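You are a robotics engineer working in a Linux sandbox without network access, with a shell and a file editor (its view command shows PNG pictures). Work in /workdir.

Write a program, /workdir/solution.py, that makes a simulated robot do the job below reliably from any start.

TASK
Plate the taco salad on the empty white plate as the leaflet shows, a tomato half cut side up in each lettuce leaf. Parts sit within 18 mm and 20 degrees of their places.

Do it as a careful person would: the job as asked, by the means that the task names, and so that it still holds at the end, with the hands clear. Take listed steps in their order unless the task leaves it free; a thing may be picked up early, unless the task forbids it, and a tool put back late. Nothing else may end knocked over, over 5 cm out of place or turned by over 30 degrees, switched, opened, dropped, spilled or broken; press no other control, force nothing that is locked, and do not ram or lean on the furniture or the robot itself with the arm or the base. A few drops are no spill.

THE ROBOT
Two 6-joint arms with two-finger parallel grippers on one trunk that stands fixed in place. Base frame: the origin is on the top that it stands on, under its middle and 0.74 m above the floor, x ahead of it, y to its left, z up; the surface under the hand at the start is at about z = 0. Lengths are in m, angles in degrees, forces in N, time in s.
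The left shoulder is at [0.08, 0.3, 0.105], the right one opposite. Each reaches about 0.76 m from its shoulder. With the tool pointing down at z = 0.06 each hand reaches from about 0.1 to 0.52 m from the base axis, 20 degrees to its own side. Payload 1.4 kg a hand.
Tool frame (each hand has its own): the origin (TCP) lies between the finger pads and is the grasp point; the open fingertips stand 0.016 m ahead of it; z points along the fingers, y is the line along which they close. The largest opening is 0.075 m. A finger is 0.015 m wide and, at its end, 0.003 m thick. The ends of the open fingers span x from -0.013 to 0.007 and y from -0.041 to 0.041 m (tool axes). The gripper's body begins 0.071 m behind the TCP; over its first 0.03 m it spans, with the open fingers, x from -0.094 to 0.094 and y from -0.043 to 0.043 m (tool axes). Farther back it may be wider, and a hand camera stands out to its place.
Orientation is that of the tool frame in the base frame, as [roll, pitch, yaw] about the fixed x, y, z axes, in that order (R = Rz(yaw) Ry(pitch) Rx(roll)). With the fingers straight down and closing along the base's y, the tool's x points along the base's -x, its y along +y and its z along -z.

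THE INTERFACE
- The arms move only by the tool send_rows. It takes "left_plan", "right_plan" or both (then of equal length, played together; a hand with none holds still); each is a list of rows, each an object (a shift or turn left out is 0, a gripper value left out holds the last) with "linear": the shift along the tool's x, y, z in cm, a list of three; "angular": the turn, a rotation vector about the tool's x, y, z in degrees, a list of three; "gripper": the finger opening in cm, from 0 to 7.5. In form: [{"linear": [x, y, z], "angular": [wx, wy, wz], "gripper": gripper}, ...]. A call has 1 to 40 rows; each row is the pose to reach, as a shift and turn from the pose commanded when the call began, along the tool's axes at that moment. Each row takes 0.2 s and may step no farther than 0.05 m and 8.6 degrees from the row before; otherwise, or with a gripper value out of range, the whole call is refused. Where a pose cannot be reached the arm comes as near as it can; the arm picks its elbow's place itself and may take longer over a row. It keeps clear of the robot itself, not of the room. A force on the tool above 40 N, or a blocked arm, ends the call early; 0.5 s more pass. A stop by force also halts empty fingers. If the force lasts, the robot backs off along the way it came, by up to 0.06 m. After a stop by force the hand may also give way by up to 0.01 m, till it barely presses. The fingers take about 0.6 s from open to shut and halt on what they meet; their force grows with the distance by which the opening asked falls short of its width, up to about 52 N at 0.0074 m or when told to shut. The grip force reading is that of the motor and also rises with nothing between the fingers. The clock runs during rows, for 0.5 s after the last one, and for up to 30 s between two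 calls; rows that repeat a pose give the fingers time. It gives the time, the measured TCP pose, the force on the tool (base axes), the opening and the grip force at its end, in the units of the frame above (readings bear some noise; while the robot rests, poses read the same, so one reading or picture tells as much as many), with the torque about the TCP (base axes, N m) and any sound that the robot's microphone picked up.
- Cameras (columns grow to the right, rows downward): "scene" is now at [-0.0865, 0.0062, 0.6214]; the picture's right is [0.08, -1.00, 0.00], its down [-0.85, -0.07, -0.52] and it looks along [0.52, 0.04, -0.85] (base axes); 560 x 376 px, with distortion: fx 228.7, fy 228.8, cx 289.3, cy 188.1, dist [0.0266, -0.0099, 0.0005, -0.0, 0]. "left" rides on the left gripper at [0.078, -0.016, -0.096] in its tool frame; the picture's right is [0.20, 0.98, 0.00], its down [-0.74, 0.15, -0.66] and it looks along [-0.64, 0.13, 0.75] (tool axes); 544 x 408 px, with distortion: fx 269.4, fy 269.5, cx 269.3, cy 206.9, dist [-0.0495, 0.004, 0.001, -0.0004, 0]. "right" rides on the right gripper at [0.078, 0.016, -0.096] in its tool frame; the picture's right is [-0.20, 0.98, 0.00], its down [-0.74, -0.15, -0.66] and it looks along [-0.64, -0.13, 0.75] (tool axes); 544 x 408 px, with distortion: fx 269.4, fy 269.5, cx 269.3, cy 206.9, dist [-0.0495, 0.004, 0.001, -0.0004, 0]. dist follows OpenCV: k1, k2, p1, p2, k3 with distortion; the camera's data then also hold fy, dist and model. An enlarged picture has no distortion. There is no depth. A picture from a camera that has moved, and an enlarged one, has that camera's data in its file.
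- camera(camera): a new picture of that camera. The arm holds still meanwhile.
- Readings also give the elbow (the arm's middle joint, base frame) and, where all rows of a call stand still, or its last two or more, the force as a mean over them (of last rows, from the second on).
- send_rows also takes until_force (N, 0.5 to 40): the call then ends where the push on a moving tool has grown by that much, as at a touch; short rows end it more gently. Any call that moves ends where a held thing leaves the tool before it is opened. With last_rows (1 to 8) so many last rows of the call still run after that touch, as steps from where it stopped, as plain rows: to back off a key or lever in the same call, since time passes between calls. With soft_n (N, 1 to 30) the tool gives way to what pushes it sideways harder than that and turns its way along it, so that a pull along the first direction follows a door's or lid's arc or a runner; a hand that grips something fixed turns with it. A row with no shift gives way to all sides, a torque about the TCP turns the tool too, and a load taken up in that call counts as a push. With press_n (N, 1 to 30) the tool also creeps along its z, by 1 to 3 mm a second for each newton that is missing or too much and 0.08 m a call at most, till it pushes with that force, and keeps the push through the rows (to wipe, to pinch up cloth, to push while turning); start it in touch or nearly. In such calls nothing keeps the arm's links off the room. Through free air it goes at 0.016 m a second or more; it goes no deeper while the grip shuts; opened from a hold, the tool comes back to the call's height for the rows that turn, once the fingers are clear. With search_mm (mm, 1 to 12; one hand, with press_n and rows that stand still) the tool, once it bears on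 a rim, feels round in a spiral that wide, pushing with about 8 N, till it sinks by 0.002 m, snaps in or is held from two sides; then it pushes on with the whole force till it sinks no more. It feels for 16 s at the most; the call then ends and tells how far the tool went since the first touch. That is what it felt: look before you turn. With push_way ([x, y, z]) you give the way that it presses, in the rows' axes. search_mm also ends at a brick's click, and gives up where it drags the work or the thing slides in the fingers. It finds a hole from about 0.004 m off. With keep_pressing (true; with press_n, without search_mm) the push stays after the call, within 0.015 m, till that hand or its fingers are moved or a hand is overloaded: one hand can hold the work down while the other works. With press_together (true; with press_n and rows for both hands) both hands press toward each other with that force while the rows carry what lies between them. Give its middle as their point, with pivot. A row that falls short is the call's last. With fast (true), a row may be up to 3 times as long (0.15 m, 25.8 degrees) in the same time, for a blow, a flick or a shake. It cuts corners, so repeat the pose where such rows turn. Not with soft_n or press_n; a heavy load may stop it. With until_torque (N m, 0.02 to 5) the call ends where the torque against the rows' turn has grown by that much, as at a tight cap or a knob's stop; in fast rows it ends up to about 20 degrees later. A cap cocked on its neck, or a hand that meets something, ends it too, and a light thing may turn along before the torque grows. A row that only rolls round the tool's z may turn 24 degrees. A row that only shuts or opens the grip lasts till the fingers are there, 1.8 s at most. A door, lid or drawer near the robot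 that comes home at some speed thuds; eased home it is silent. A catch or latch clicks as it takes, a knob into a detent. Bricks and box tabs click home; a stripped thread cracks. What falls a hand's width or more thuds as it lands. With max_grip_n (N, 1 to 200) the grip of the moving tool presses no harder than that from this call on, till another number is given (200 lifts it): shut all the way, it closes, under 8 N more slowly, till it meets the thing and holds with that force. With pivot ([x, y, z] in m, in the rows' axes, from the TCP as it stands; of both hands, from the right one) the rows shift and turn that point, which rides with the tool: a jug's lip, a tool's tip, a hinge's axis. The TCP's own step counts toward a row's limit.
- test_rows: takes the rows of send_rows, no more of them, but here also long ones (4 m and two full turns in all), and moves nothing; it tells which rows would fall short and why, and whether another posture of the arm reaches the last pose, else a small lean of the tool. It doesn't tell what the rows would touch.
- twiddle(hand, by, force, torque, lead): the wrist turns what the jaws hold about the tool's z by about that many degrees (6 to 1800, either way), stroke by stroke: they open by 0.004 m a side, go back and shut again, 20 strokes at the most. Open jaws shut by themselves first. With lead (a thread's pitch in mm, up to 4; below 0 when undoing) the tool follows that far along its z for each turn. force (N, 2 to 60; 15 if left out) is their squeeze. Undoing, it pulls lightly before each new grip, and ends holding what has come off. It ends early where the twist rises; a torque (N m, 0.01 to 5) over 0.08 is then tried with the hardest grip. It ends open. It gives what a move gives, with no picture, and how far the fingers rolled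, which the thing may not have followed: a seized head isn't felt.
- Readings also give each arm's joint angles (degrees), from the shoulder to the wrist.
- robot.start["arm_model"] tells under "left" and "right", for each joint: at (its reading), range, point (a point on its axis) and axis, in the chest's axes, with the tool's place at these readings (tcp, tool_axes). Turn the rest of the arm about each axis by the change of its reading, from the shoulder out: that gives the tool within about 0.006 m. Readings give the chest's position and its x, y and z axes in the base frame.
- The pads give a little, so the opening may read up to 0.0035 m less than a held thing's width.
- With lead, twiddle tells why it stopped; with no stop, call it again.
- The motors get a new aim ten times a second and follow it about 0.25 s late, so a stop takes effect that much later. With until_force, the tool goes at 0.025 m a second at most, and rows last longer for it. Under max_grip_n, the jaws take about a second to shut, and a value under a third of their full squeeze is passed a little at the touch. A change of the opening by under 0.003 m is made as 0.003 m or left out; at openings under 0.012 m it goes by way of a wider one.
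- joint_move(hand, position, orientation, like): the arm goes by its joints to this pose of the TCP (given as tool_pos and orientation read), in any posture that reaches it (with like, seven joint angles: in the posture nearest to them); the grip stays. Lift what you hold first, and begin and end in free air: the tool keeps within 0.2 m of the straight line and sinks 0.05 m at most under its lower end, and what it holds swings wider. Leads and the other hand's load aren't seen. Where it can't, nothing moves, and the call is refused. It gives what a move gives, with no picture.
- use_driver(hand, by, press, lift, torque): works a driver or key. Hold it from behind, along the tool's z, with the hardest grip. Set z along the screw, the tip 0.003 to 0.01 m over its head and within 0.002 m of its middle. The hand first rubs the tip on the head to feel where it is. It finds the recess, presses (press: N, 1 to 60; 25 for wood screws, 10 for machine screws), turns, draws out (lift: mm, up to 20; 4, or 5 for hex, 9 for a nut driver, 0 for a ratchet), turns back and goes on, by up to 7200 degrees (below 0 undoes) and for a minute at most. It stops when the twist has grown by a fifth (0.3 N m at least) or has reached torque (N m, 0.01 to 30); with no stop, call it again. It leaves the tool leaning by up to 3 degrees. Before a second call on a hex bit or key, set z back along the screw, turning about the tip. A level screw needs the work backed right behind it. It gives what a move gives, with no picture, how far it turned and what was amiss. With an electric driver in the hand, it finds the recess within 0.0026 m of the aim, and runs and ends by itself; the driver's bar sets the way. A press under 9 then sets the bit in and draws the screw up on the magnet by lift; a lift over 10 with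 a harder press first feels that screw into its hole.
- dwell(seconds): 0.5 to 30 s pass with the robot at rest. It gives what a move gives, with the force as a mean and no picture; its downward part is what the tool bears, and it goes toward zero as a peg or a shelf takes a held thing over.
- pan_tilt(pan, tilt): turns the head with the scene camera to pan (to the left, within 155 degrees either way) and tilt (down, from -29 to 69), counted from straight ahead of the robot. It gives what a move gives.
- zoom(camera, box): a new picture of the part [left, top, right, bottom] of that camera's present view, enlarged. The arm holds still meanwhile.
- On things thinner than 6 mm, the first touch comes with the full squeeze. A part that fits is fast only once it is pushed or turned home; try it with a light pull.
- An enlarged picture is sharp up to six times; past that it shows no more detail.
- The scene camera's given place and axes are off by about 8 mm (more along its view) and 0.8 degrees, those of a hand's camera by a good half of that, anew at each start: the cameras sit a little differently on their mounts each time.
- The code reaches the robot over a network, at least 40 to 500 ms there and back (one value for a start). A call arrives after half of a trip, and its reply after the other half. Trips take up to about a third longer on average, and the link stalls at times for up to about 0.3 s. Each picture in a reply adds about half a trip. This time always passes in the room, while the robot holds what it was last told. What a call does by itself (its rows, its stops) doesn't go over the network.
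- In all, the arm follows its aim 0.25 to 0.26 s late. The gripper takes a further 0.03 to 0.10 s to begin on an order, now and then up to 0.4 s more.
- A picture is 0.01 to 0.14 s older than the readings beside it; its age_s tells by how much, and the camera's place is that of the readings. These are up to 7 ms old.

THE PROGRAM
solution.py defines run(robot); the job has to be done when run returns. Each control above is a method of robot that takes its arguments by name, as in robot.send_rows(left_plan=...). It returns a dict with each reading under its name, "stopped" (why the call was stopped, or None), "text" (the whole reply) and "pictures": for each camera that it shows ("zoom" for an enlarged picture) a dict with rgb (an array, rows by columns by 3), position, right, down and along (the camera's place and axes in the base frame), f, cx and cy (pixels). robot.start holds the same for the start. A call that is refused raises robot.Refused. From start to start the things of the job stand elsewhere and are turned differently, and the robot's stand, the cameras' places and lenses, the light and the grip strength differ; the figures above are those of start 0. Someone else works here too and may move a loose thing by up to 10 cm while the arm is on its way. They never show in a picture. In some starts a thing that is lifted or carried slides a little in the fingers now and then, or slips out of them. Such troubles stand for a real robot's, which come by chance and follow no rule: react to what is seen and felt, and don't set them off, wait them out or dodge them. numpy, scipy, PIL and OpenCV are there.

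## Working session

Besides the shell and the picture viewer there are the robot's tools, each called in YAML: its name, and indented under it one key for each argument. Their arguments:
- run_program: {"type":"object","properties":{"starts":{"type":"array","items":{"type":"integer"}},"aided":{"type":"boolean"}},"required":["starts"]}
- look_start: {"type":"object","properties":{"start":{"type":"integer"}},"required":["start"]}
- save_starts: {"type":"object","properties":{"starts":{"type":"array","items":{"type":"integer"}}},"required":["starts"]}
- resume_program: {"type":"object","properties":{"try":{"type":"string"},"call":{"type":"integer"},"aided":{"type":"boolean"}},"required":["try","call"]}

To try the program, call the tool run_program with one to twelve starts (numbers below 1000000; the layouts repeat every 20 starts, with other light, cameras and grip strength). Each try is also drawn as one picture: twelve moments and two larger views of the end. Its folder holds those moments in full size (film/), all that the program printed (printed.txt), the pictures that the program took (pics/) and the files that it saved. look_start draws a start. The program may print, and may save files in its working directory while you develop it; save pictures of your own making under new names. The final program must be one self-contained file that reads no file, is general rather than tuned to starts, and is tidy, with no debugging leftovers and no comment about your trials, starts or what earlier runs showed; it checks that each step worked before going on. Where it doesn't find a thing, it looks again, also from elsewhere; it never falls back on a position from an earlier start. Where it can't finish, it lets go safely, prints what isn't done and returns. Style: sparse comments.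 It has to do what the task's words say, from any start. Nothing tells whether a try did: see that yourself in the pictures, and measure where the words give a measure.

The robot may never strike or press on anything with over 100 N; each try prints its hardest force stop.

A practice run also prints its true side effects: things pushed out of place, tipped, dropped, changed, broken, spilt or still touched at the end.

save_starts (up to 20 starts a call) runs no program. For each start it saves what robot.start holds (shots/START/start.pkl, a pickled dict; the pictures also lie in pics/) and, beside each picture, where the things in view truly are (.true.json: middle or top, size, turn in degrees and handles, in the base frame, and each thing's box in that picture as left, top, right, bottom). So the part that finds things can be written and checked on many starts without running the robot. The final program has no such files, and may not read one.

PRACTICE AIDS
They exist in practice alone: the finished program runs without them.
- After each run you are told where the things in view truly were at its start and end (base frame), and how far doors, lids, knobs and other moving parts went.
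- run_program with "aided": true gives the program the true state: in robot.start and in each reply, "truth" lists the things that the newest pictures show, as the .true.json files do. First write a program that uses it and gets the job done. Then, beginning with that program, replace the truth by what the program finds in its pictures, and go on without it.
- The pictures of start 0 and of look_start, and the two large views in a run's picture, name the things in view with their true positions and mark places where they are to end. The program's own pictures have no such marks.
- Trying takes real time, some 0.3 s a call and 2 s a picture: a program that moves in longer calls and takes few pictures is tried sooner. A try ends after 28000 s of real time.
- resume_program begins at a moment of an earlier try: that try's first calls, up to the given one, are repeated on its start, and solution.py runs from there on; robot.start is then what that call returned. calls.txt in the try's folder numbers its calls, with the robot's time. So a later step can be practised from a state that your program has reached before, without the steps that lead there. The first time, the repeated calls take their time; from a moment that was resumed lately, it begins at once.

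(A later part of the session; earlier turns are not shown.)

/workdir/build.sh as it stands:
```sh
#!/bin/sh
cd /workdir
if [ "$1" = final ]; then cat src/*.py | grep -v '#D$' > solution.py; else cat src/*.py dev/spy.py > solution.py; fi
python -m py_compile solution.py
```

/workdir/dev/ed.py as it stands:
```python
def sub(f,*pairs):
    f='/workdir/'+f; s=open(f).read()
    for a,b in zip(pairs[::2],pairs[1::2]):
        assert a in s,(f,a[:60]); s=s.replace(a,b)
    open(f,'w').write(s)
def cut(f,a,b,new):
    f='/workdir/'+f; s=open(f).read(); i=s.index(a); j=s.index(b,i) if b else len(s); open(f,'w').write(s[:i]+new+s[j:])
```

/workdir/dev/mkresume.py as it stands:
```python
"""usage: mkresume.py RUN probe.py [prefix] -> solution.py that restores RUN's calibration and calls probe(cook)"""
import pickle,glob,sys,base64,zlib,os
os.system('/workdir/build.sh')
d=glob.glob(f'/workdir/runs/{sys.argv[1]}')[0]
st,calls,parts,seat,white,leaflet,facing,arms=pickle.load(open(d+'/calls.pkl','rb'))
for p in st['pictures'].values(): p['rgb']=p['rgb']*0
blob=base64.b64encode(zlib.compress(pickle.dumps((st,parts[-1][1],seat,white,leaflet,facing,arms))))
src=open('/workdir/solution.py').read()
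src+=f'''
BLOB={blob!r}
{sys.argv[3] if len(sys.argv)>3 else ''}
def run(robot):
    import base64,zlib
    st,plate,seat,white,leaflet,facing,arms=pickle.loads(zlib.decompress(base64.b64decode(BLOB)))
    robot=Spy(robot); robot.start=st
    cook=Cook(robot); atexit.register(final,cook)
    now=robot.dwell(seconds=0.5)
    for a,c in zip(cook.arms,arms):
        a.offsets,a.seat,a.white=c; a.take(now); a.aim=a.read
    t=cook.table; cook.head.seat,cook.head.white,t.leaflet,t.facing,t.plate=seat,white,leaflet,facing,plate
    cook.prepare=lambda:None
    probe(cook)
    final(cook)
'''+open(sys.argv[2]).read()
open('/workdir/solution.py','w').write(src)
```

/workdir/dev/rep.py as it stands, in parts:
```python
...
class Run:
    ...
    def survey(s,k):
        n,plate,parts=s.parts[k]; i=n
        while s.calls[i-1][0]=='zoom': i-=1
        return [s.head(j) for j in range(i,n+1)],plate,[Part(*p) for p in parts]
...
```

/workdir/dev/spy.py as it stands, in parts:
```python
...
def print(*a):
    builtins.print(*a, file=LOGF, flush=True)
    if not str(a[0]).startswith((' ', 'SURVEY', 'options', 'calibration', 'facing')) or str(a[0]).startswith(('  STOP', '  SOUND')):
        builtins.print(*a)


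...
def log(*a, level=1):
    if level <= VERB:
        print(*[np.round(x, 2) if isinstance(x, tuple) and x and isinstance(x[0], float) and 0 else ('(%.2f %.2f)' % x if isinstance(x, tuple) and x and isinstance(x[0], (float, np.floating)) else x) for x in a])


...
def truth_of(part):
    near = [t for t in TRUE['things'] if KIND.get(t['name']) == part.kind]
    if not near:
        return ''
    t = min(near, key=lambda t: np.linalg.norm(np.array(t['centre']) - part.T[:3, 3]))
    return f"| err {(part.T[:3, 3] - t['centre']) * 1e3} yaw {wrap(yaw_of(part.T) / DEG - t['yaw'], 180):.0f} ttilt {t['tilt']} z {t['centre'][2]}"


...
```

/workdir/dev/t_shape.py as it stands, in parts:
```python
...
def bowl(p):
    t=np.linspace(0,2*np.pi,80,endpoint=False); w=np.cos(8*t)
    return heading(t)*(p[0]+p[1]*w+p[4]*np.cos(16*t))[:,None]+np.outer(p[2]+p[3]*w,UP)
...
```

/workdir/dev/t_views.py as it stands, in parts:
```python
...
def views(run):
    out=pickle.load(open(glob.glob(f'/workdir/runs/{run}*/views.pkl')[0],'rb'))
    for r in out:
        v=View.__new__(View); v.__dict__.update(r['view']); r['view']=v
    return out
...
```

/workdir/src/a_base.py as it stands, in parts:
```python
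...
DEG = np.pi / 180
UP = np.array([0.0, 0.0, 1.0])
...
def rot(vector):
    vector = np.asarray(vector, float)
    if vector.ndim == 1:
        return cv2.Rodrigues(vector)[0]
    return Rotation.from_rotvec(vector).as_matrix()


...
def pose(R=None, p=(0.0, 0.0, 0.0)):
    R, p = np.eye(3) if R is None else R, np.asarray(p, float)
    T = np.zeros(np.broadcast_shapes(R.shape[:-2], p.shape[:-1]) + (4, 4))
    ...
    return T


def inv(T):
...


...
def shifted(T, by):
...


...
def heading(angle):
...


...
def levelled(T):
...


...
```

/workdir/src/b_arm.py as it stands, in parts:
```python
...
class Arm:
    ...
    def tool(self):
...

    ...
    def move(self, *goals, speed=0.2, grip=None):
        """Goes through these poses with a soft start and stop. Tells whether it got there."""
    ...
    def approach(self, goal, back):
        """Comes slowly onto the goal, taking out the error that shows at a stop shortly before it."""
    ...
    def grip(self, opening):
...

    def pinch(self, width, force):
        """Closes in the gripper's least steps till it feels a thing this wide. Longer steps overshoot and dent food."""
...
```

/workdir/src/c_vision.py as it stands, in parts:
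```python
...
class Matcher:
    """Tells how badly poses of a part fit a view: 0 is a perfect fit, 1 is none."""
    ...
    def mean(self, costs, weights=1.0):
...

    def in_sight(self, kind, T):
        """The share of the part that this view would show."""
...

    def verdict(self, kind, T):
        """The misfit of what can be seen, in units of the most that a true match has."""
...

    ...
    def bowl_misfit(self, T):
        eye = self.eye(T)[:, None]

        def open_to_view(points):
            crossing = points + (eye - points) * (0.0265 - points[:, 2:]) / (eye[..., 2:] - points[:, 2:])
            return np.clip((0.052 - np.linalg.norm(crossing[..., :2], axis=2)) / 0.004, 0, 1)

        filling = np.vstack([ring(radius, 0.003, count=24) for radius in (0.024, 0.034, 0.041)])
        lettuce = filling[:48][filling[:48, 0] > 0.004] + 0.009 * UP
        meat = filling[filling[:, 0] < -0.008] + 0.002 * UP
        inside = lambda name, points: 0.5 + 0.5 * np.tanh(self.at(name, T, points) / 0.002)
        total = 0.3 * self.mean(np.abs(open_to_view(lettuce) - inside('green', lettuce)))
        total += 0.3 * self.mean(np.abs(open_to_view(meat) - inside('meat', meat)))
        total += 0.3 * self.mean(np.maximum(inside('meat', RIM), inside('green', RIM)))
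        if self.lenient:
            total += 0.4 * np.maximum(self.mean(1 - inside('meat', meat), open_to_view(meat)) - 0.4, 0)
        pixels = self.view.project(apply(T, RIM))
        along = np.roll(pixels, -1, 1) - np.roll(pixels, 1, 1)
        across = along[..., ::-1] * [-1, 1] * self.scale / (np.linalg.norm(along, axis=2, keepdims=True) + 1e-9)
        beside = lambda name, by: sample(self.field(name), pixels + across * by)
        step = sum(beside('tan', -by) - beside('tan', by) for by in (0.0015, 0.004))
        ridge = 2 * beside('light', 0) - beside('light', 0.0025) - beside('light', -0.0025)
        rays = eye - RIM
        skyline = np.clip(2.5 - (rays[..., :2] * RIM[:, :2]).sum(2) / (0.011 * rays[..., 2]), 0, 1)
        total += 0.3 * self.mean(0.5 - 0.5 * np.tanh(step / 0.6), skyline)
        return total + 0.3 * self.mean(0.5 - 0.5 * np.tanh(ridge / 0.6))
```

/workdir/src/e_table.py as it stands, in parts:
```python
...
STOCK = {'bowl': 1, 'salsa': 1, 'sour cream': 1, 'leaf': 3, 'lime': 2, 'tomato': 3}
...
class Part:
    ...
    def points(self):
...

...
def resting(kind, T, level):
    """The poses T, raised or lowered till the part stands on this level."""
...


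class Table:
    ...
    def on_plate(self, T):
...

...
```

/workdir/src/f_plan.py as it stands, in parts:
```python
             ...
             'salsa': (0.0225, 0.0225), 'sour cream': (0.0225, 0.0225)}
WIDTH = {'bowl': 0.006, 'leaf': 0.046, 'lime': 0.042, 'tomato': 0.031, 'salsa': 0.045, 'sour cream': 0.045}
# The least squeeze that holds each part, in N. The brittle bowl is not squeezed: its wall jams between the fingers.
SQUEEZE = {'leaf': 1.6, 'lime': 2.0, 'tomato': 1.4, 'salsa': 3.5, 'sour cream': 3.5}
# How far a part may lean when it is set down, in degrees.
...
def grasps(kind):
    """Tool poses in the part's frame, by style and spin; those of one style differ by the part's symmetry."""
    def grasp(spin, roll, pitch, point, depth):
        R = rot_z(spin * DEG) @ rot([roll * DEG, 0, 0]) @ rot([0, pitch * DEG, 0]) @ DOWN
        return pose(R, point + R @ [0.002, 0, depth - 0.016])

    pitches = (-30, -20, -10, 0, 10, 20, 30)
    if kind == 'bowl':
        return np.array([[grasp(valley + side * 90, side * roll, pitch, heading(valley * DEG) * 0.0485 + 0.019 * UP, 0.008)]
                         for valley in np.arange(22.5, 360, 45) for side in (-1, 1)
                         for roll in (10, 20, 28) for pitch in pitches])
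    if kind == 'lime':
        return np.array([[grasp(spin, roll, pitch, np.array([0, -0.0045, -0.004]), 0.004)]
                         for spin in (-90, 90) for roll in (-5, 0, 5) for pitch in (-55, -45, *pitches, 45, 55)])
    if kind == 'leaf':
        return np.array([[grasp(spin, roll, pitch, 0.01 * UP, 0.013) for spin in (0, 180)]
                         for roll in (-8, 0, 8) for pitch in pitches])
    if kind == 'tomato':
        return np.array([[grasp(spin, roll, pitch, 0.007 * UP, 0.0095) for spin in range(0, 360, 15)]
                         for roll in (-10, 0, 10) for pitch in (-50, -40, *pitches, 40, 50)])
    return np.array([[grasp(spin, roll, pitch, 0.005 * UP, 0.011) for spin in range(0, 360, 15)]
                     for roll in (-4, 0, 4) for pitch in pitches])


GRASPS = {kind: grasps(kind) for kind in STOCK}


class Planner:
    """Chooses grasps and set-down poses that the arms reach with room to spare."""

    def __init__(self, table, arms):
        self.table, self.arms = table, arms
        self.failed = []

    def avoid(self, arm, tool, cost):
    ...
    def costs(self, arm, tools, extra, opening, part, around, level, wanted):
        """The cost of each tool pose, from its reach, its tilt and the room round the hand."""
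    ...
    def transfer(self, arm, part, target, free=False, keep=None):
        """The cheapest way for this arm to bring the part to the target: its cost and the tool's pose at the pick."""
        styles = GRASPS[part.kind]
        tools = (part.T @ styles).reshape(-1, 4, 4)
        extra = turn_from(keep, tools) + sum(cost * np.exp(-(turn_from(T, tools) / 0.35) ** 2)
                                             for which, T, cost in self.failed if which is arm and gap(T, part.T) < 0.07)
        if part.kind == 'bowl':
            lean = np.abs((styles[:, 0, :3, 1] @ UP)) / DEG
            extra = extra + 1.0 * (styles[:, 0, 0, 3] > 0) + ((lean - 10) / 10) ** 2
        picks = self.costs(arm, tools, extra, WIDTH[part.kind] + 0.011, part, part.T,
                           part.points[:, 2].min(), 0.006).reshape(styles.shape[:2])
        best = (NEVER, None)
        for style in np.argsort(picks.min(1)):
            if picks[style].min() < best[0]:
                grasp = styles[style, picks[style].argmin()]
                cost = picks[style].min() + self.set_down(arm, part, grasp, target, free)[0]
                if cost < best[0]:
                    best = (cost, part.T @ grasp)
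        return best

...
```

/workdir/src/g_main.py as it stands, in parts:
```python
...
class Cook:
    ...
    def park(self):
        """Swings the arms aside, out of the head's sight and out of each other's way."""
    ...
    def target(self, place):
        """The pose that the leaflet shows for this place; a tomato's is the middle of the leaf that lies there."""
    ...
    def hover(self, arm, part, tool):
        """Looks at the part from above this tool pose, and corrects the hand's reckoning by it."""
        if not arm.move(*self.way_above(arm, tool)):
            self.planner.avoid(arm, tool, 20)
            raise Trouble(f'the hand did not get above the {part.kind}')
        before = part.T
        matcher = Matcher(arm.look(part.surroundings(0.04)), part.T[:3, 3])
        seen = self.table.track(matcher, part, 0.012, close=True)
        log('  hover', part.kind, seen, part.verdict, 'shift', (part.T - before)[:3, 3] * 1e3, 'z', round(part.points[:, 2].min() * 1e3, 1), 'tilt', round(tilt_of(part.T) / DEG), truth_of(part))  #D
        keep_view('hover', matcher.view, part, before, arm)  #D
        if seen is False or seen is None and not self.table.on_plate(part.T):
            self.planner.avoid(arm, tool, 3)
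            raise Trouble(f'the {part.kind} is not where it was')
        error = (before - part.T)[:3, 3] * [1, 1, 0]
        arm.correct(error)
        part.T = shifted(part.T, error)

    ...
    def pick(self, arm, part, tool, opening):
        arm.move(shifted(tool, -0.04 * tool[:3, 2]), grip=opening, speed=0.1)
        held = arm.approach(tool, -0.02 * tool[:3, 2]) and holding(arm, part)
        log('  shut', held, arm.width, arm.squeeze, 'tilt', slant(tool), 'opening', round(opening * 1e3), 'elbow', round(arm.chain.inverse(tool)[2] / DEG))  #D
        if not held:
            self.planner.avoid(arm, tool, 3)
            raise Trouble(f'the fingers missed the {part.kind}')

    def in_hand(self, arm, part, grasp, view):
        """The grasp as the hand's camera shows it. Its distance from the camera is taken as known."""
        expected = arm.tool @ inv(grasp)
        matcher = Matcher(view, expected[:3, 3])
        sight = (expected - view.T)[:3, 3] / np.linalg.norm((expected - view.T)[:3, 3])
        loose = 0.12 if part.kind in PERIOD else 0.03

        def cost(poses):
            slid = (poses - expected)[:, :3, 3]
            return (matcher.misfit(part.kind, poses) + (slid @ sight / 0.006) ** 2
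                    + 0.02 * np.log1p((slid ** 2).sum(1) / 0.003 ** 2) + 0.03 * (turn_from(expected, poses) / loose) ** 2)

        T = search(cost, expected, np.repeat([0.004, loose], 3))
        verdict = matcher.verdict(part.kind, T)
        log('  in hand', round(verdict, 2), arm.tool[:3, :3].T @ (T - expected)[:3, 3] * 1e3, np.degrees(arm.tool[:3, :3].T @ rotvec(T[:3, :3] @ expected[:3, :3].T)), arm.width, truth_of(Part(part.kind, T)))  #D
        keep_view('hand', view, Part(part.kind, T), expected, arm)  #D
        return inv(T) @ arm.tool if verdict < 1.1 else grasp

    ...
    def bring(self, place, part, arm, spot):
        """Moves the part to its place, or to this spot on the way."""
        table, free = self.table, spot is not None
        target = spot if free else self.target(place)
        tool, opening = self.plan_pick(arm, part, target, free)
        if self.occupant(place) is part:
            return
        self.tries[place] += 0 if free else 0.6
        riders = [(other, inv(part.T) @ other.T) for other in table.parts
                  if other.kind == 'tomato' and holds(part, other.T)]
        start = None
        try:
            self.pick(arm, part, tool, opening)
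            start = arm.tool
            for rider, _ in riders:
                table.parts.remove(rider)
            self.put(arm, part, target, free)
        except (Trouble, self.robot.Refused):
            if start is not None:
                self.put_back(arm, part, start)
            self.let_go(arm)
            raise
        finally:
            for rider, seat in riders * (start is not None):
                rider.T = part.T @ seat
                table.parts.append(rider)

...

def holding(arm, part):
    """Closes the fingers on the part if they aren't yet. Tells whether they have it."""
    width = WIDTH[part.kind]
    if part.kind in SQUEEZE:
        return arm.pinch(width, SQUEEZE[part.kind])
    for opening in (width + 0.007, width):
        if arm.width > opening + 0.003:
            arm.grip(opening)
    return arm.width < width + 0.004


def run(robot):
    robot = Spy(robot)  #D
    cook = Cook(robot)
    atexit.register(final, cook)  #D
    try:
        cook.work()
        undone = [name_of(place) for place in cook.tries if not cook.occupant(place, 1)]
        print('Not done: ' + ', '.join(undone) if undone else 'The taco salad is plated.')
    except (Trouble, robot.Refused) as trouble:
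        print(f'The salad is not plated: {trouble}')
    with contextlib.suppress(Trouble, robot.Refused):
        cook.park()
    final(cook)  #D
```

```bash
cd /workdir; cat dev/ed.py; python - <<'E'
import sys; sys.path.insert(0,'dev')
from ed import *
sub('f_plan.py', """WIDTH = {'bowl': 0.006,""", """WIDTH = {'bowl': 0.0063,""")
sub('f_plan.py', """# The least squeeze that holds each part, in N. The brittle bowl is not squeezed: its wall jams between the fingers.
SQUEEZE = {'leaf': 1.6,""", """# The least grip force, in N, at which a part counts as held.
SQUEEZE = {'bowl': 1.8, 'leaf': 1.6,""")
sub('f_plan.py', """        return np.array([[grasp(valley + side * 90, side * roll, pitch, heading(valley * DEG) * 0.0485 + 0.019 * UP, 0.008)]
                         for valley in np.arange(22.5, 360, 45) for side in (-1, 1)
                         for roll in (10, 20, 28) for pitch in pitches])""",
"""        return np.array([[grasp(valley + side * 90, side * 25, pitch, heading(valley * DEG) * 0.0475 + 0.016 * UP, 0.007)]
                         for valley in np.arange(22.5, 360, 45) for side in (-1, 1) for pitch in pitches[1:-1]])""")
sub('f_plan.py', """GRASPS = {kind: grasps(kind) for kind in STOCK}
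""", """GRASPS = {kind: grasps(kind) for kind in STOCK}


def canted(tools, bowl):
    \"\"\"The tool poses, leaned away from the bowl about the fingertips till its wall jams between the fingers.\"\"\"
    tips = tools @ pose(p=0.016 * UP)
    axis = np.cross(UP, (tips - bowl.T)[..., :3, 3])
    turn = rot(14 * DEG * axis / np.linalg.norm(axis, axis=-1, keepdims=True))
    return pose(turn @ tips[..., :3, :3], tips[..., :3, 3]) @ pose(p=-0.016 * UP)
""")
sub('f_plan.py', """        if part.kind == 'bowl':
            lean = np.abs((styles[:, 0, :3, 1] @ UP)) / DEG
            extra = extra + 1.0 * (styles[:, 0, 0, 3] > 0) + ((lean - 10) / 10) ** 2
        picks = self.costs(arm, tools, extra, WIDTH[part.kind] + 0.011, part, part.T,
                           part.points[:, 2].min(), 0.006).reshape(styles.shape[:2])
""", """        setting = WIDTH[part.kind] + 0.011, part, part.T, part.points[:, 2].min(), 0.006
        if part.kind == 'bowl':
            over_lettuce = styles[:, 0, 0, 3] > 0
            extra = extra + over_lettuce + self.costs(arm, canted(tools, part), -4, *setting)
        picks = self.costs(arm, tools, extra, *setting).reshape(styles.shape[:2])
""")
sub('g_main.py', """        held = arm.approach(tool, -0.02 * tool[:3, 2]) and holding(arm, part)
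""", """        there = arm.approach(tool, -0.02 * tool[:3, 2])
        if there and part.kind == 'bowl':
            hook(arm, part, tool)
        held = there and holding(arm, part)
""")
cut('g_main.py', "def holding(arm, part):", "def run(robot):", '''def hook(arm, bowl, tool):
    """Takes the brittle bowl without squeezing it: it hangs by its wall, jammed between the nearly shut fingers."""
    grasp = inv(bowl.T) @ tool
    arm.grip(0.013)
    arm.grip(WIDTH['bowl'])
    log('  narrowed', arm.width, arm.squeeze)  #D
    for goal in (canted(tool, bowl), shifted(canted(tool, bowl), 0.008 * UP)):
        if not arm.move(goal, speed=0.04):
            arm.move(goal, speed=0.04)
        log('  canted', arm.width, arm.squeeze)  #D
    bowl.T = arm.tool @ inv(grasp)


def holding(arm, part):
    """Tells whether the fingers have the part, closing them on it first if need be."""
    if part.kind == 'bowl':
        return arm.squeeze > SQUEEZE['bowl']
    return arm.pinch(WIDTH[part.kind], SQUEEZE[part.kind])


''')
sub('c_vision.py', """            total += 0.4 * np.maximum(self.mean(1 - inside('meat', meat), open_to_view(meat)) - 0.4, 0)
""", """            total += 0.4 * np.maximum(self.mean(1 - inside('meat', meat), open_to_view(meat)) - 0.4, 0)
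            shown = self.mean(open_to_view(filling) * np.maximum(inside('meat', filling), inside('green', filling)))
            total += 3 * np.maximum(0.2 - shown, 0)
""")
sub('g_main.py', """        if seen is False or seen is None and not self.table.on_plate(part.T):
""", """        if seen is False:
            self.table.parts.remove(part)
        if seen is False or seen is None and not self.table.on_plate(part.T):
""")
E
grep -n "def cut" -A8 dev/ed.py; cat dev/rep.py | head -40; cat dev/t_plan.py
```

```text
def sub(f,*pairs):
    f='/workdir/'+f; s=open(f).read()
    for a,b in zip(pairs[::2],pairs[1::2]):
        assert a in s,(f,a[:60]); s=s.replace(a,b)
    open(f,'w').write(s)
def cut(f,a,b,new):
    f='/workdir/'+f; s=open(f).read(); i=s.index(a); j=s.index(b,i) if b else len(s); open(f,'w').write(s[:i]+new+s[j:])
6:def cut(f,a,b,new):
7-    f='/workdir/'+f; s=open(f).read(); i=s.index(a); j=s.index(b,i) if b else len(s); open(f,'w').write(s[:i]+new+s[j:])
from t_views import *
class Run:
    def __init__(s,name):
        s.dir=sorted(glob.glob(f'/workdir/runs/{name}*'))[0]
        s.start,s.calls,s.parts,s.seat,s.white,s.leaflet,s.facing,arms=pickle.load(open(s.dir+'/calls.pkl','rb'))
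        s.arms=[Arm(FakeRobot(s.start),side) for side in('left','right')]
        for a,c in zip(s.arms,arms): a.offsets,a.seat,a.white=c
    def head(s,n):
        """view of call n (1-based)"""
        full=[View(c[2]['pictures']['scene']) for c in s.calls[:n] if c[0]=='camera' and c[1]['camera']=='scene'][-1]
        v=View(list(s.calls[n-1][2]['pictures'].values())[0],s.white); v.T=full.given@s.seat@inv(full.given)@v.given; return v
    def survey(s,k):
        n,plate,parts=s.parts[k]; i=n
        while s.calls[i-1][0]=='zoom': i-=1
        return [s.head(j) for j in range(i,n+1)],plate,[Part(*p) for p in parts]
def overlay(v,parts,mask=None,k=1.5):
    im=cv2.resize(np.ascontiguousarray(v.rgb),None,fx=k,fy=k,interpolation=cv2.INTER_CUBIC)
    if mask is not None: cv2.drawContours(im,cv2.findContours(cv2.resize(mask.astype(np.uint8),None,fx=k,fy=k,interpolation=cv2.INTER_NEAREST),cv2.RETR_LIST,cv2.CHAIN_APPROX_NONE)[0],-1,(255,255,0),1)
    for p in parts: cv2.polylines(im,[cv2.convexHull(np.clip((v.project(p.points)+.5)*k,-5000,5000).astype(np.int32))],True,(255,0,255),1)
    return im
from lib import *
import json,time,lib
def setup(s):
    T=json.load(open(glob.glob(f'../shots/{s}/pics/*scene*.true.json')[0])); T=T if isinstance(T,list) else T.get('things',T)
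    st=pickle.load(open(f'../shots/{s}/start.pkl','rb')); c=Cook(FakeRobot(st)); t=c.table
    g=lambda n:[x for x in T if x['name']==n][0]
    t.plate=np.array(g('serving plate')['centre'])*[1,1,0]; L=g('plating leaflet')
    t.leaflet=pose(rot_z(np.radians(L['yaw']+90)),np.array(L['centre'])*[1,1,0])@pose(p=[-.095,0,0])
    t.facing=np.radians(-45 if s==14 else 0)
    for x in T:
        if x['name'] in KIND: t.parts.append(Part(KIND[x['name']],pose(rot_z(np.radians(x['yaw'])),x['centre'])))
    return c
lib.VERB=0
for s in map(int,sys.argv[1].split(',')):
    c=setup(s); out=[]; t0=time.time()
    for _ in range(24):
        pl=c.open_places()
        if not pl: break
        ch=c.choose(pl)
        if ch is None: c.tries[pl[0]]=5; out.append('none'); continue
        place,part,arm,spot=ch; tg=c.target(place) if spot is None else spot
        cost,tool=c.planner.transfer(arm,part,tg,spot is not None)
        if tool is None: out.append('FAIL'+part.kind); c.tries[place]=5; continue
        grasp=inv(part.T)@tool; c2,end=c.planner.set_down(arm,part,grasp,tg,spot is not None)
        arm.width=WIDTH[part.kind]; r=c.planner.route(arm,part,tool,end)
        P=end@inv(grasp); room=c.planner.hand_room(end[None],arm.width+.007,part,tg)[0]
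        out.append(f"{part.kind[:3]}{'' if spot is None else '~'}{arm.side[0].upper()}{cost:.0f}t{np.degrees(np.arccos(-tool[2,2])):.0f},{np.degrees(np.arccos(-end[2,2])):.0f}r{room*1e3:.0f}"+(f'B{b*1e3:.0f}' if (b:=c.planner.body_room(tool))<.02 else ''))
        part.T=resting(part.kind,pose(rot_z(yaw_of(P)),P[:3,3]),apply(tg,SHAPES[part.kind])[:,2].min())
    print(s,round(time.time()-t0),' '.join(out))Traceback (most recent call last):
  File "<stdin>", line 3, in <module>
  File "/workdir/dev/ed.py", line 2, in sub
    f='/workdir/'+f; s=open(f).read()
                       ~~~~^^^
FileNotFoundError: [Errno 2] No such file or directory: '/workdir/f_plan.py'
```

```bash
cd /workdir; sed -i "s#f='/workdir/'+f;#f='/workdir/'+(f if '/' in f else 'src/'+f);#" dev/ed.py; python - <<'E'
import sys; sys.path.insert(0,'dev')
from ed import *
sub('f_plan.py', """WIDTH = {'bowl': 0.006,""", """WIDTH = {'bowl': 0.0063,""")
sub('f_plan.py', """# The least squeeze that holds each part, in N. The brittle bowl is not squeezed: its wall jams between the fingers.
SQUEEZE = {'leaf': 1.6,""", """# The least grip force, in N, at which a part counts as held.
SQUEEZE = {'bowl': 1.8, 'leaf': 1.6,""")
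sub('f_plan.py', """        return np.array([[grasp(valley + side * 90, side * roll, pitch, heading(valley * DEG) * 0.0485 + 0.019 * UP, 0.008)]
                         for valley in np.arange(22.5, 360, 45) for side in (-1, 1)
                         for roll in (10, 20, 28) for pitch in pitches])""",
"""        return np.array([[grasp(valley + side * 90, side * 25, pitch, heading(valley * DEG) * 0.0475 + 0.016 * UP, 0.007)]
                         for valley in np.arange(22.5, 360, 45) for side in (-1, 1) for pitch in pitches[1:-1]])""")
sub('f_plan.py', """GRASPS = {kind: grasps(kind) for kind in STOCK}
""", """GRASPS = {kind: grasps(kind) for kind in STOCK}


def canted(tools, bowl):
    \"\"\"The tool poses, leaned away from the bowl about the fingertips till its wall jams between the fingers.\"\"\"
    tips = tools @ pose(p=0.016 * UP)
    axis = np.cross(UP, (tips - bowl.T)[..., :3, 3])
    turn = rot(14 * DEG * axis / np.linalg.norm(axis, axis=-1, keepdims=True))
    return pose(turn @ tips[..., :3, :3], tips[..., :3, 3]) @ pose(p=-0.016 * UP)
""")
sub('f_plan.py', """        if part.kind == 'bowl':
            lean = np.abs((styles[:, 0, :3, 1] @ UP)) / DEG
            extra = extra + 1.0 * (styles[:, 0, 0, 3] > 0) + ((lean - 10) / 10) ** 2
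        picks = self.costs(arm, tools, extra, WIDTH[part.kind] + 0.011, part, part.T,
                           part.points[:, 2].min(), 0.006).reshape(styles.shape[:2])
""", """        setting = WIDTH[part.kind] + 0.011, part, part.T, part.points[:, 2].min(), 0.006
        if part.kind == 'bowl':
            over_lettuce = styles[:, 0, 0, 3] > 0
            extra = extra + over_lettuce + self.costs(arm, canted(tools, part), -4, *setting)
        picks = self.costs(arm, tools, extra, *setting).reshape(styles.shape[:2])
""")
sub('g_main.py', """        held = arm.approach(tool, -0.02 * tool[:3, 2]) and holding(arm, part)
""", """        there = arm.approach(tool, -0.02 * tool[:3, 2])
        if there and part.kind == 'bowl':
            hook(arm, part, tool)
        held = there and holding(arm, part)
""")
cut('g_main.py', "def holding(arm, part):", "def run(robot):", '''def hook(arm, bowl, tool):
    """Takes the brittle bowl without squeezing it: it hangs by its wall, jammed between the nearly shut fingers."""
    grasp = inv(bowl.T) @ tool
    arm.grip(0.013)
    arm.grip(WIDTH['bowl'])
    log('  narrowed', arm.width, arm.squeeze)  #D
    for goal in (canted(tool, bowl), shifted(canted(tool, bowl), 0.008 * UP)):
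        if not arm.move(goal, speed=0.04):
            arm.move(goal, speed=0.04)
        log('  canted', arm.width, arm.squeeze)  #D
    bowl.T = arm.tool @ inv(grasp)


def holding(arm, part):
    """Tells whether the fingers have the part, closing them on it first if need be."""
    if part.kind == 'bowl':
        return arm.squeeze > SQUEEZE['bowl']
    return arm.pinch(WIDTH[part.kind], SQUEEZE[part.kind])


''')
sub('c_vision.py', """            total += 0.4 * np.maximum(self.mean(1 - inside('meat', meat), open_to_view(meat)) - 0.4, 0)
""", """            total += 0.4 * np.maximum(self.mean(1 - inside('meat', meat), open_to_view(meat)) - 0.4, 0)
            shown = self.mean(open_to_view(filling) * np.maximum(inside('meat', filling), inside('green', filling)))
            self.shown = shown  #D
            total += 3 * np.maximum(0.2 - shown, 0)
""")
sub('g_main.py', """        if seen is False or seen is None and not self.table.on_plate(part.T):
""", """        if seen is False:
            self.table.parts.remove(part)
        if seen is False or seen is None and not self.table.on_plate(part.T):
""")
E
cd dev; cat > /tmp/t.py <<'E'
from rep import *
for run in ['059_start13','046_start13','046_start17','046_start19','046_start7','046_start12','046_start34','044_start14','044_start6']:
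    out=[]
    for r in views(run):
        if r['kind']=='bowl':
            M=Matcher(r['view'],r['T'][:3,3]); v=M.verdict('bowl',r['T']); out.append(f"{r['label'][:2]}{M.shown[0]:.2f}/{v:.1f}")
    R=Run(run)
    for k in (0,1,len(R.parts)-1) if R.parts else ():
        vs,plate,parts=R.survey(k)
        for p in parts:
            if p.kind=='bowl':
                for v in vs[1:]:
                    M=Matcher(v,p.T[:3,3])
                    if M.in_sight('bowl',p.T)>0.95: vv=M.verdict('bowl',p.T); out.append(f"S{M.shown[0]:.2f}/{vv:.1f}"); break
    print(run,' '.join(out))
E
python /tmp/t.py 2>&1 || (cp /tmp/t.py ./_t.py; python _t.py); python t_plan.py 0,1,2,3,4,5,6,7,8,9,10,11,12,13,14,15,16,17,18,19 | cut -c1-60
```

```text
Traceback (most recent call last):
  File "/tmp/t.py", line 1, in <module>
    from rep import *
ModuleNotFoundError: No module named 'rep'
059_start13 ho0.74/0.7 ho0.79/0.4 ho0.80/0.4 ha0.66/0.5 pu0.84/0.3 ho0.81/0.3 ha0.00/1.8 ha0.00/1.6 pu0.00/1.8 ho0.00/3.5 ho0.00/3.3 ho0.00/3.4 ho0.00/3.5 ho0.00/3.5 ho0.01/3.4
046_start13 ho0.82/0.3 ha0.76/0.3 pu0.88/0.3 S0.35/0.6 S0.74/0.3 S0.72/0.5
046_start17 ho0.80/0.4 ha0.68/0.4 pu0.71/0.4 S0.39/0.6 S0.72/0.3 S0.70/0.5
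046_start19 ho0.78/0.4 ha0.65/0.3 pu0.83/0.3 S0.63/0.4 S0.79/0.3 S0.78/0.4
046_start7 ho0.86/0.4 ha0.85/0.3 pu0.89/0.2 S0.59/0.5 S0.76/0.3 S0.75/0.5
046_start12 ho0.83/0.3 ha0.72/0.5 pu0.78/0.4 S0.37/0.5 S0.68/0.4 S0.66/0.5
046_start34 ho0.71/0.5 ha0.61/0.5 pu0.71/0.4 S0.39/0.7 S0.69/0.3 S0.67/0.5
044_start14 ho0.65/0.5 ha0.60/0.5 pu0.68/0.4 S0.40/0.7 S0.68/0.3 S0.68/0.5
044_start6 ho0.81/0.4 ha0.65/0.4 pu0.77/0.3 S0.56/0.4 S0.71/0.3 S0.68/0.5
0 4 bowL3t25,25r54 leaR1t8,8r4 leaR3t13,18r3 leaR4t10,22r5 t
1 3 bowL5t25,25r54 leaR1t8,8r4 leaL3t21,18r4 leaR4t20,21r3 t
2 4 bowL6t25,25r54 leaR1t8,8r4 leaR2t13,18r4 leaR4t10,22r5 t
3 4 bowL4t25,25r54 leaR1t8,8r4 leaL2t13,9r4 leaL4t20,18r3 to
4 5 bowL6t27,27r56 leaR1t8,8r4 leaL1t8,8r4 lea~R0t0,0r38 lea
5 4 bowL2t25,25r54 leaL1t8,8r4 leaR4t21,27r4 lea~R0t0,0r21 l
6 5 bowL2t25,25r54 leaL1t8,8r4 leaL1t8,8r4 leaL1t8,8r4 tomR0
7 4 bowL2t25,25r54 leaR1t8,8r4 leaL2t13,13r3 lea~R0t10,10r14
8 4 bowL2t25,25r54 leaR1t8,8r4 leaL2t10,12r3 leaL4t20,18r3 t
9 5 bowL3t27,27r56 leaR1t8,8r4 leaL1t8,8r4 lea~R0t0,0r28 lea
10 4 bowL4t32,32r53 leaR1t8,8r4 leaL2t10,12r3 leaL4t20,18r3 
11 4 bowL2t25,25r54 leaR1t8,8r4 leaL2t13,13r3 leaR3t13,17r3 
12 4 bowL4t25,25r54 leaR1t8,8r4 leaR3t13,18r4 leaL3t21,18r4 
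13 5 bowL2t25,25r54 leaL1t8,8r4 leaL1t8,8r4 lea~R0t0,0r21 le
14 5 bowL3t25,25r54 leaR1t8,8r4 leaL2t13,13r3 leaR4t13,18r3 
15 5 bowL2t25,25r54 leaR1t8,8r4 leaL1t8,8r4 lea~R0t0,0r38 le
16 4 bowL4t32,32r53 leaR1t8,8r4 leaR2t13,18r4 leaR4t10,22r5 
17 5 bowL2t25,25r54 leaR1t8,8r4 leaL1t8,8r4 lea~R0t8,8r20 le
18 4 bowL2t27,27r56 leaR1t8,8r4 leaL1t8,8r4 lea~R0t0,0r13 le
19 3 bowL4t25,25r54 leaR1t8,8r4 leaR2t8,10r4 leaR2t13,17r3B1/workdir/dev/t_plan.py:27: RuntimeWarning: invalid value encountered in arccos
  out.append(f"{part.kind[:3]}{'' if spot is None else '~'}{arm.side[0].upper()}{cost:.0f}t{np.degrees(np.arccos(-tool[2,2])):.0f},{np.degrees(np.arccos(-end[2,2])):.0f}r{room*1e3:.0f}"+(f'B{b*1e3:.0f}' if (b:=c.planner.body_room(tool))<.02 else ''))
```

```bash
cd /workdir; rm -f dev/_t.py; python - <<'E'
import sys; sys.path.insert(0,'dev')
from ed import *
sub('g_main.py', """            start = arm.tool
            for rider""", """            start = tool
            for rider""")
sub('g_main.py', """arm.width, truth_of(Part(part.kind, T)))  #D""", """arm.width, arm.squeeze, truth_of(Part(part.kind, T)))  #D""")
E
cat > dev/probes/hook.py <<'E'
def probe(cook):
    t = cook.table
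    cook.park(); t.survey()
    bowl = [p for p in t.parts if p.kind == 'bowl'][0]
    arm = cook.arms[0]
    home, place = resting('bowl', levelled(shifted(bowl.T, SHIFT)), 0.006), cook.target(('bowl', None))
    for rep in range(COUNT):
        print(' REP', rep)
        bowl = [p for p in t.parts if p.kind == 'bowl'][0]
        try:
            if not t.on_plate(bowl.T):
                cook.tries[('bowl', None)] = 0
                cook.bring(('bowl', None), bowl, arm, None)
            else:
                occ = cook.occupant; cook.occupant = lambda *a: None
                try: cook.bring(('bowl', None), bowl, arm, home)
                finally: cook.occupant = occ
        except Trouble as e:
            print('trouble', e)
        cook.park(); t.survey()
E
python dev/mkresume.py 046_start12 dev/probes/hook.py "COUNT=11; SHIFT=[0,0,0]"
```

```text
(no output)
```

resume_program:
  try: "046_start12"
  call: 36
  aided: true

```text
start 12: the program ran to its end; ended at 676 s after 357 calls; force stops 0; side effects: none; picture: runs/062_start12/film.png
truly, at the start (base frame, m): serving plate middle [0.344, 0.01, 0.012], turned -92.0 degrees; filled tortilla bowl middle [0.493, 0.336, 0.033], turned 88.0 degrees; salsa pot middle [0.311, 0.32, 0.022], turned -52.0 degrees; sour cream pot middle [0.302, 0.226, 0.022], turned 43.0 degrees; lettuce leaf middle [0.24, -0.22, 0.018], turned 163.0 degrees; vine tomato half middle [0.476, -0.385, 0.015], turned 121.0 degrees; lettuce leaf middle [0.35, -0.24, 0.018], turned -91.0 degrees; vine tomato half middle [0.405, -0.42, 0.01], turned 15.0 degrees; lettuce leaf middle [0.46, -0.207, 0.018], turned 126.0 degrees; vine tomato half middle [0.336, -0.417, 0.011], turned 8.0 degrees; lime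 wedge middle [0.311, -0.355, 0.019], turned -90.0 degrees; lime wedge middle [0.256, -0.355, 0.019], turned -84.0 degrees; prep board middle [0.354, 0.281, 0.004], turned -92.0 degrees; prep board middle [0.35, -0.295, 0.004], turned -90.0 degrees; checked tea towel middle [0.367, 0.535, 0.024], its own corners [[0.404, 0.484, 0.001], [0.246, 0.552, 0.001], [0.293, 0.468, 0.001], [0.553, 0.599, 0.001]], 17% lying open; plating leaflet middle [0.625, 0.0, 0.133], turned -90.0 degrees
truly, at the end (base frame, m): serving plate middle [0.344, 0.01, 0.012], turned -92.0 degrees; filled tortilla bowl middle [0.34, 0.01, 0.033], turned -91.0 degrees; salsa pot middle [0.311, 0.32, 0.022], turned -52.0 degrees; sour cream pot middle [0.302, 0.226, 0.022], turned 43.0 degrees; lettuce leaf middle [0.24, -0.22, 0.018], turned 163.0 degrees; vine tomato half middle [0.476, -0.385, 0.015], turned 121.0 degrees; lettuce leaf middle [0.35, -0.24, 0.018], turned -91.0 degrees; vine tomato half middle [0.405, -0.42, 0.01], turned 15.0 degrees; lettuce leaf middle [0.46, -0.207, 0.018], turned 126.0 degrees; vine tomato half middle [0.336, -0.417, 0.011], turned 8.0 degrees; lime wedge middle [0.311, -0.355, 0.019], turned -90.0 degrees; lime wedge middle [0.256, -0.355, 0.019], turned -84.0 degrees; checked tea towel middle [0.367, 0.535, 0.024], its own corners [[0.404, 0.484, 0.001], [0.246, 0.552, 0.001], [0.293, 0.468, 0.001], [0.553, 0.599, 0.001]], 17% lying open
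  STOP 88 stopped in row 3 (left hand): the held thing left the tool; the commanded pose is now the measured one
  STOP 151 stopped in row 1 (left hand): the held thing left the tool; the commanded pose is now the measured one
trouble the plate is not where it was
  STOP 253 stopped in row 4 (left hand): the held thing left the tool; the commanded pose is now the measured one
trouble the plate is not where it was
trouble the bowl slipped
trouble the plate is not where it was
  STOP 336 stopped in row 2 (left hand): the held thing left the tool; the commanded pose is now the measured one
FINAL tries {} cpu 34
SCORE bow4/-1 lea218/36 lea312/-32 lea156/-76 tom397 tom489 tom326 sou256 sal278 lim448/-115 lim283/115
```

```bash
cd /workdir; grep -v "^  miss\|set down" runs/062_start12/log.txt | sed -e 's/  */ /g' -e 's/\[ /[/g' | cut -c1-130
```

```text
 REP 0
 hover bowl True (0.46 0.98) shift [17.5 5.4 -2.7] z -0.0 tilt 13 | err [9.9 -6.8 0.3] yaw 0 ttilt 12 z 0.033
 narrowed 0.0065 1.1
 canted 0.0067 3.6
 canted 0.007 4.7
 shut True 0.007 4.7 tilt 14 opening 28 elbow 104
 in hand 0.67 [5. 3.6 3.2] [-3.8 6.6 -1.2] 0.007 4.6 | err [-2.7 -8.2 3.2] yaw -1 ttilt 5 z 0.073
 rim [50, 50] 75 [3.1 2.3 0.1]
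 rim [83, 83] 83 [-1.2 -0.4 -0.6]
 put (0.40 1.00) [-0.9 -4.2 0.7] yaw 44 tilt 0 | err [-1.2 -10.1 0.7] yaw -1 ttilt 0 z 0.033
 REP 1
 hover bowl True (0.29 0.98) shift [-2.4 -3.3 -0. ] z 6.1 tilt 0 | err [-1.4 -10.4 0.1] yaw -1 ttilt 0 z 0.033
 narrowed 0.007 1.0
 canted 0.0063 3.4
 canted 0.0065 4.3
 shut True 0.0065 4.3 tilt 25 opening 28 elbow 77
 in hand 0.55 [-0.7 -0.1 -0.3] [-1. 0.6 -0.9] 0.0065 5.0 | err [-8.9 -11.8 -0. ] yaw 0 ttilt 1 z 0.076
 rim [0, 0] 0 [0. 0. 0.]
 rim [0, 0] 0 [0. 0. 0.]
 put (0.52 1.00) [5.9 -3. 1.3] yaw -2 tilt 12 | err [-7.6 -13.3 2.3] yaw -1 ttilt 10 z 0.032
 REP 2
 hover bowl True (0.40 0.98) shift [1.9 1. -3.3] z -0.3 tilt 11 | err [-6.9 -11.7 0.1] yaw -0 ttilt 10 z 0.032
 narrowed 0.0065 3.5
 STOP 88 stopped in row 3 (left hand): the held thing left the tool; the commanded pose is now the measured one
 SHORT []
 canted 0.0065 2.9
 canted 0.0067 3.4
 shut True 0.0067 3.4 tilt 15 opening 28 elbow 106
 in hand 0.69 [0.3 -0.6 0.2] [-1.1 2.1 -0.7] 0.0067 3.6 | err [1.8 -6.6 -1.4] yaw -1 ttilt 1 z 0.08
 rim [48, 48] 75 [-0.8 12.8 -11.3]
 rim [81, 83] 83 [-1.2 -15.8 11.4]
 put (0.41 1.00) [-1.8 -14.6 0.7] yaw 45 tilt 0 | err [-0. -9.5 0.7] yaw -1 ttilt 0 z 0.033
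 REP 3
 hover bowl True (0.39 0.98) shift [-2.7 -3. 0.4] z 6.4 tilt 0 | err [-0.2 -10.1 0.4] yaw -1 ttilt 0 z 0.033
 narrowed 0.0057 23.9
 canted 0.0065 2.5
 canted 0.007 5.5
 shut True 0.007 5.5 tilt 25 opening 28 elbow 77
 in hand 0.53 [2.4 3.6 1.7] [-5. 2.5 -1.1] 0.007 5.8 | err [-11.5 -16.1 3.8] yaw -0 ttilt 5 z 0.068
 rim [0, 0] 0 [0. 0. 0.]
 rim [0, 0] 0 [0. 0. 0.]
 put (0.68 1.00) [13.2 1.2 -2. ] yaw -11 tilt 0 | err [-3.4 -11. -1. ] yaw -7 ttilt 9 z 0.032
 REP 4
 hover bowl True (0.39 0.88) shift [1.2 -0.4 -1.8] z 1.4 tilt 10 | err [-8.3 -14.2 1.6] yaw 1 ttilt 9 z 0.032
 STOP 151 stopped in row 1 (left hand): the held thing left the tool; the commanded pose is now the measured one
 SHORT []
 narrowed 0.0065 1.4
 canted 0.0067 4.0
 canted 0.007 4.2
 shut True 0.007 4.2 tilt 15 opening 28 elbow 106
 in hand 0.59 [0.8 2.7 0.7] [-3.7 3.3 -0.5] 0.007 4.3 | err [2.1 -2.6 1.9] yaw -1 ttilt 2 z 0.075
 rim [42, 46] 74 [-1.8 -2.7 0.2]
 rim [84, 84] 84 [-0.9 -1.1 -0.1]
 put (0.49 0.99) [0.2 -4.8 0.3] yaw 45 tilt 0 | err [-0.1 -9.7 0.3] yaw -1 ttilt 0 z 0.033
 REP 5
 hover bowl True (0.30 0.98) shift [-2.6 -3.9 0.1] z 6.1 tilt 0 | err [-0.6 -10.2 0.1] yaw -2 ttilt 0 z 0.033
 narrowed 0.0065 0.6
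 canted 0.0063 1.0
 canted 0.007 4.7
 shut True 0.007 4.7 tilt 25 opening 28 elbow 77
 in hand 0.58 [4. 4.1 2.6] [-5.7 4. -0.6] 0.007 5.0 | err [-13.2 -14.6 3. ] yaw -1 ttilt 5 z 0.066
 rim [0, 0] 0 [0. 0. 0.]
 rim [0, 0] 0 [0. 0. 0.]
 put (0.50 0.98) [5.6 -3.8 0.7] yaw -5 tilt 12 | err [-10.9 -14. 1.7] yaw -0 ttilt 9 z 0.032
 REP 6
 hover bowl True (0.42 0.90) shift [1.5 -0.1 -2.3] z 1.5 tilt 11 | err [-9.4 -14.5 2. ] yaw -0 ttilt 9 z 0.032
 narrowed 0.0065 0.0
 canted 0.0067 3.5
 canted 0.0067 3.3
 shut True 0.0067 3.3 tilt 26 opening 28 elbow 98
 in hand 0.53 [-1.6 1.6 -0.5] [-1.4 -0.2 -1. ] 0.0067 3.4 | err [2.7 -5.8 2.7] yaw 0 ttilt 3 z 0.097
 rim [48, 57] 62 [24.8 -0.9 -20.2]
trouble the plate is not where it was
 REP 7
 hover bowl True (0.42 0.90) shift [0.3 -0.8 -2. ] z 1.8 tilt 11 | err [-10.7 -14.9 2.4] yaw 0 ttilt 9 z 0.032
 narrowed 0.0067 0.1
 canted 0.0065 3.9
 canted 0.0065 4.5
 shut True 0.0065 4.5 tilt 26 opening 28 elbow 98
 in hand 0.49 [-1.5 4.4 -0.2] [-3.8 -0.1 -2.5] 0.0065 4.7 | err [5.3 -2.3 4.9] yaw -0 ttilt 3 z 0.095
 rim [44, 53] 61 [-30.5 -1.7 10. ]
 STOP 253 stopped in row 4 (left hand): the held thing left the tool; the commanded pose is now the measured one
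 SHORT []
trouble the plate is not where it was
 REP 8
 hover bowl True (0.46 0.98) shift [-1.7 2.1 -4.3] z -0.4 tilt 11 | err [-12.5 -12.6 0. ] yaw -1 ttilt 9 z 0.032
 narrowed 0.0065 1.0
 canted 0.0067 1.8
 canted 0.006 2.1
 shut True 0.006 2.1 tilt 15 opening 28 elbow 106
trouble the bowl slipped
 lost bowl [343.5 3.3 84.3] (2.97 1.00)
 REP 9
 hover bowl True (0.40 0.98) shift [-6.3 -1.1 1.8] z 5.4 tilt 0 | err [-9.5 -11.3 -1.6] yaw -0 ttilt 0 z 0.034
 narrowed 0.006 2.6
 canted 0.006 2.7
 canted 0.006 3.2
 shut True 0.006 3.2 tilt 32 opening 28 elbow 120
 in hand 0.51 [1. 0.2 0.5] [1.1 2.4 -2.1] 0.006 3.6 | err [2.9 -6.8 -0.9] yaw -0 ttilt 1 z 0.102
 rim [46, 58] 63 [-65.6 4.7 8.1]
trouble the plate is not where it was
 REP 10
 hover bowl True (0.40 0.96) shift [1.8 1.1 1.6] z 5.5 tilt 0 | err [-3.1 -9.1 -1.5] yaw 0 ttilt 0 z 0.034
 narrowed 0.0063 0.8
 canted 0.0067 2.2
 canted 0.0067 3.2
 shut True 0.0067 3.2 tilt 32 opening 28 elbow 120
 STOP 336 stopped in row 2 (left hand): the held thing left the tool; the commanded pose is now the measured one
 SHORT []
 in hand 0.59 [2.7 3.4 1.6] [-2.9 1.1 -1.7] 0.0067 4.4 | err [2.7 -2.9 0.5] yaw -0 ttilt 6 z 0.101
 rim [47, 46] 66 [0.2 -3. -1.5]
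 rim [80, 80] 80 [-0.7 -0.5 -0.1]
 put (0.37 0.68) [-3.6 -1.4 0.7] yaw 0 tilt 0 | err [0.1 -9.3 0.7] yaw 2 ttilt 0 z 0.033
FINAL tries {} cpu 34
SCORE bow4/-1 lea218/36 lea312/-32 lea156/-76 tom397 tom489 tom326 sou256 sal278 lim448/-115 lim283/115
```

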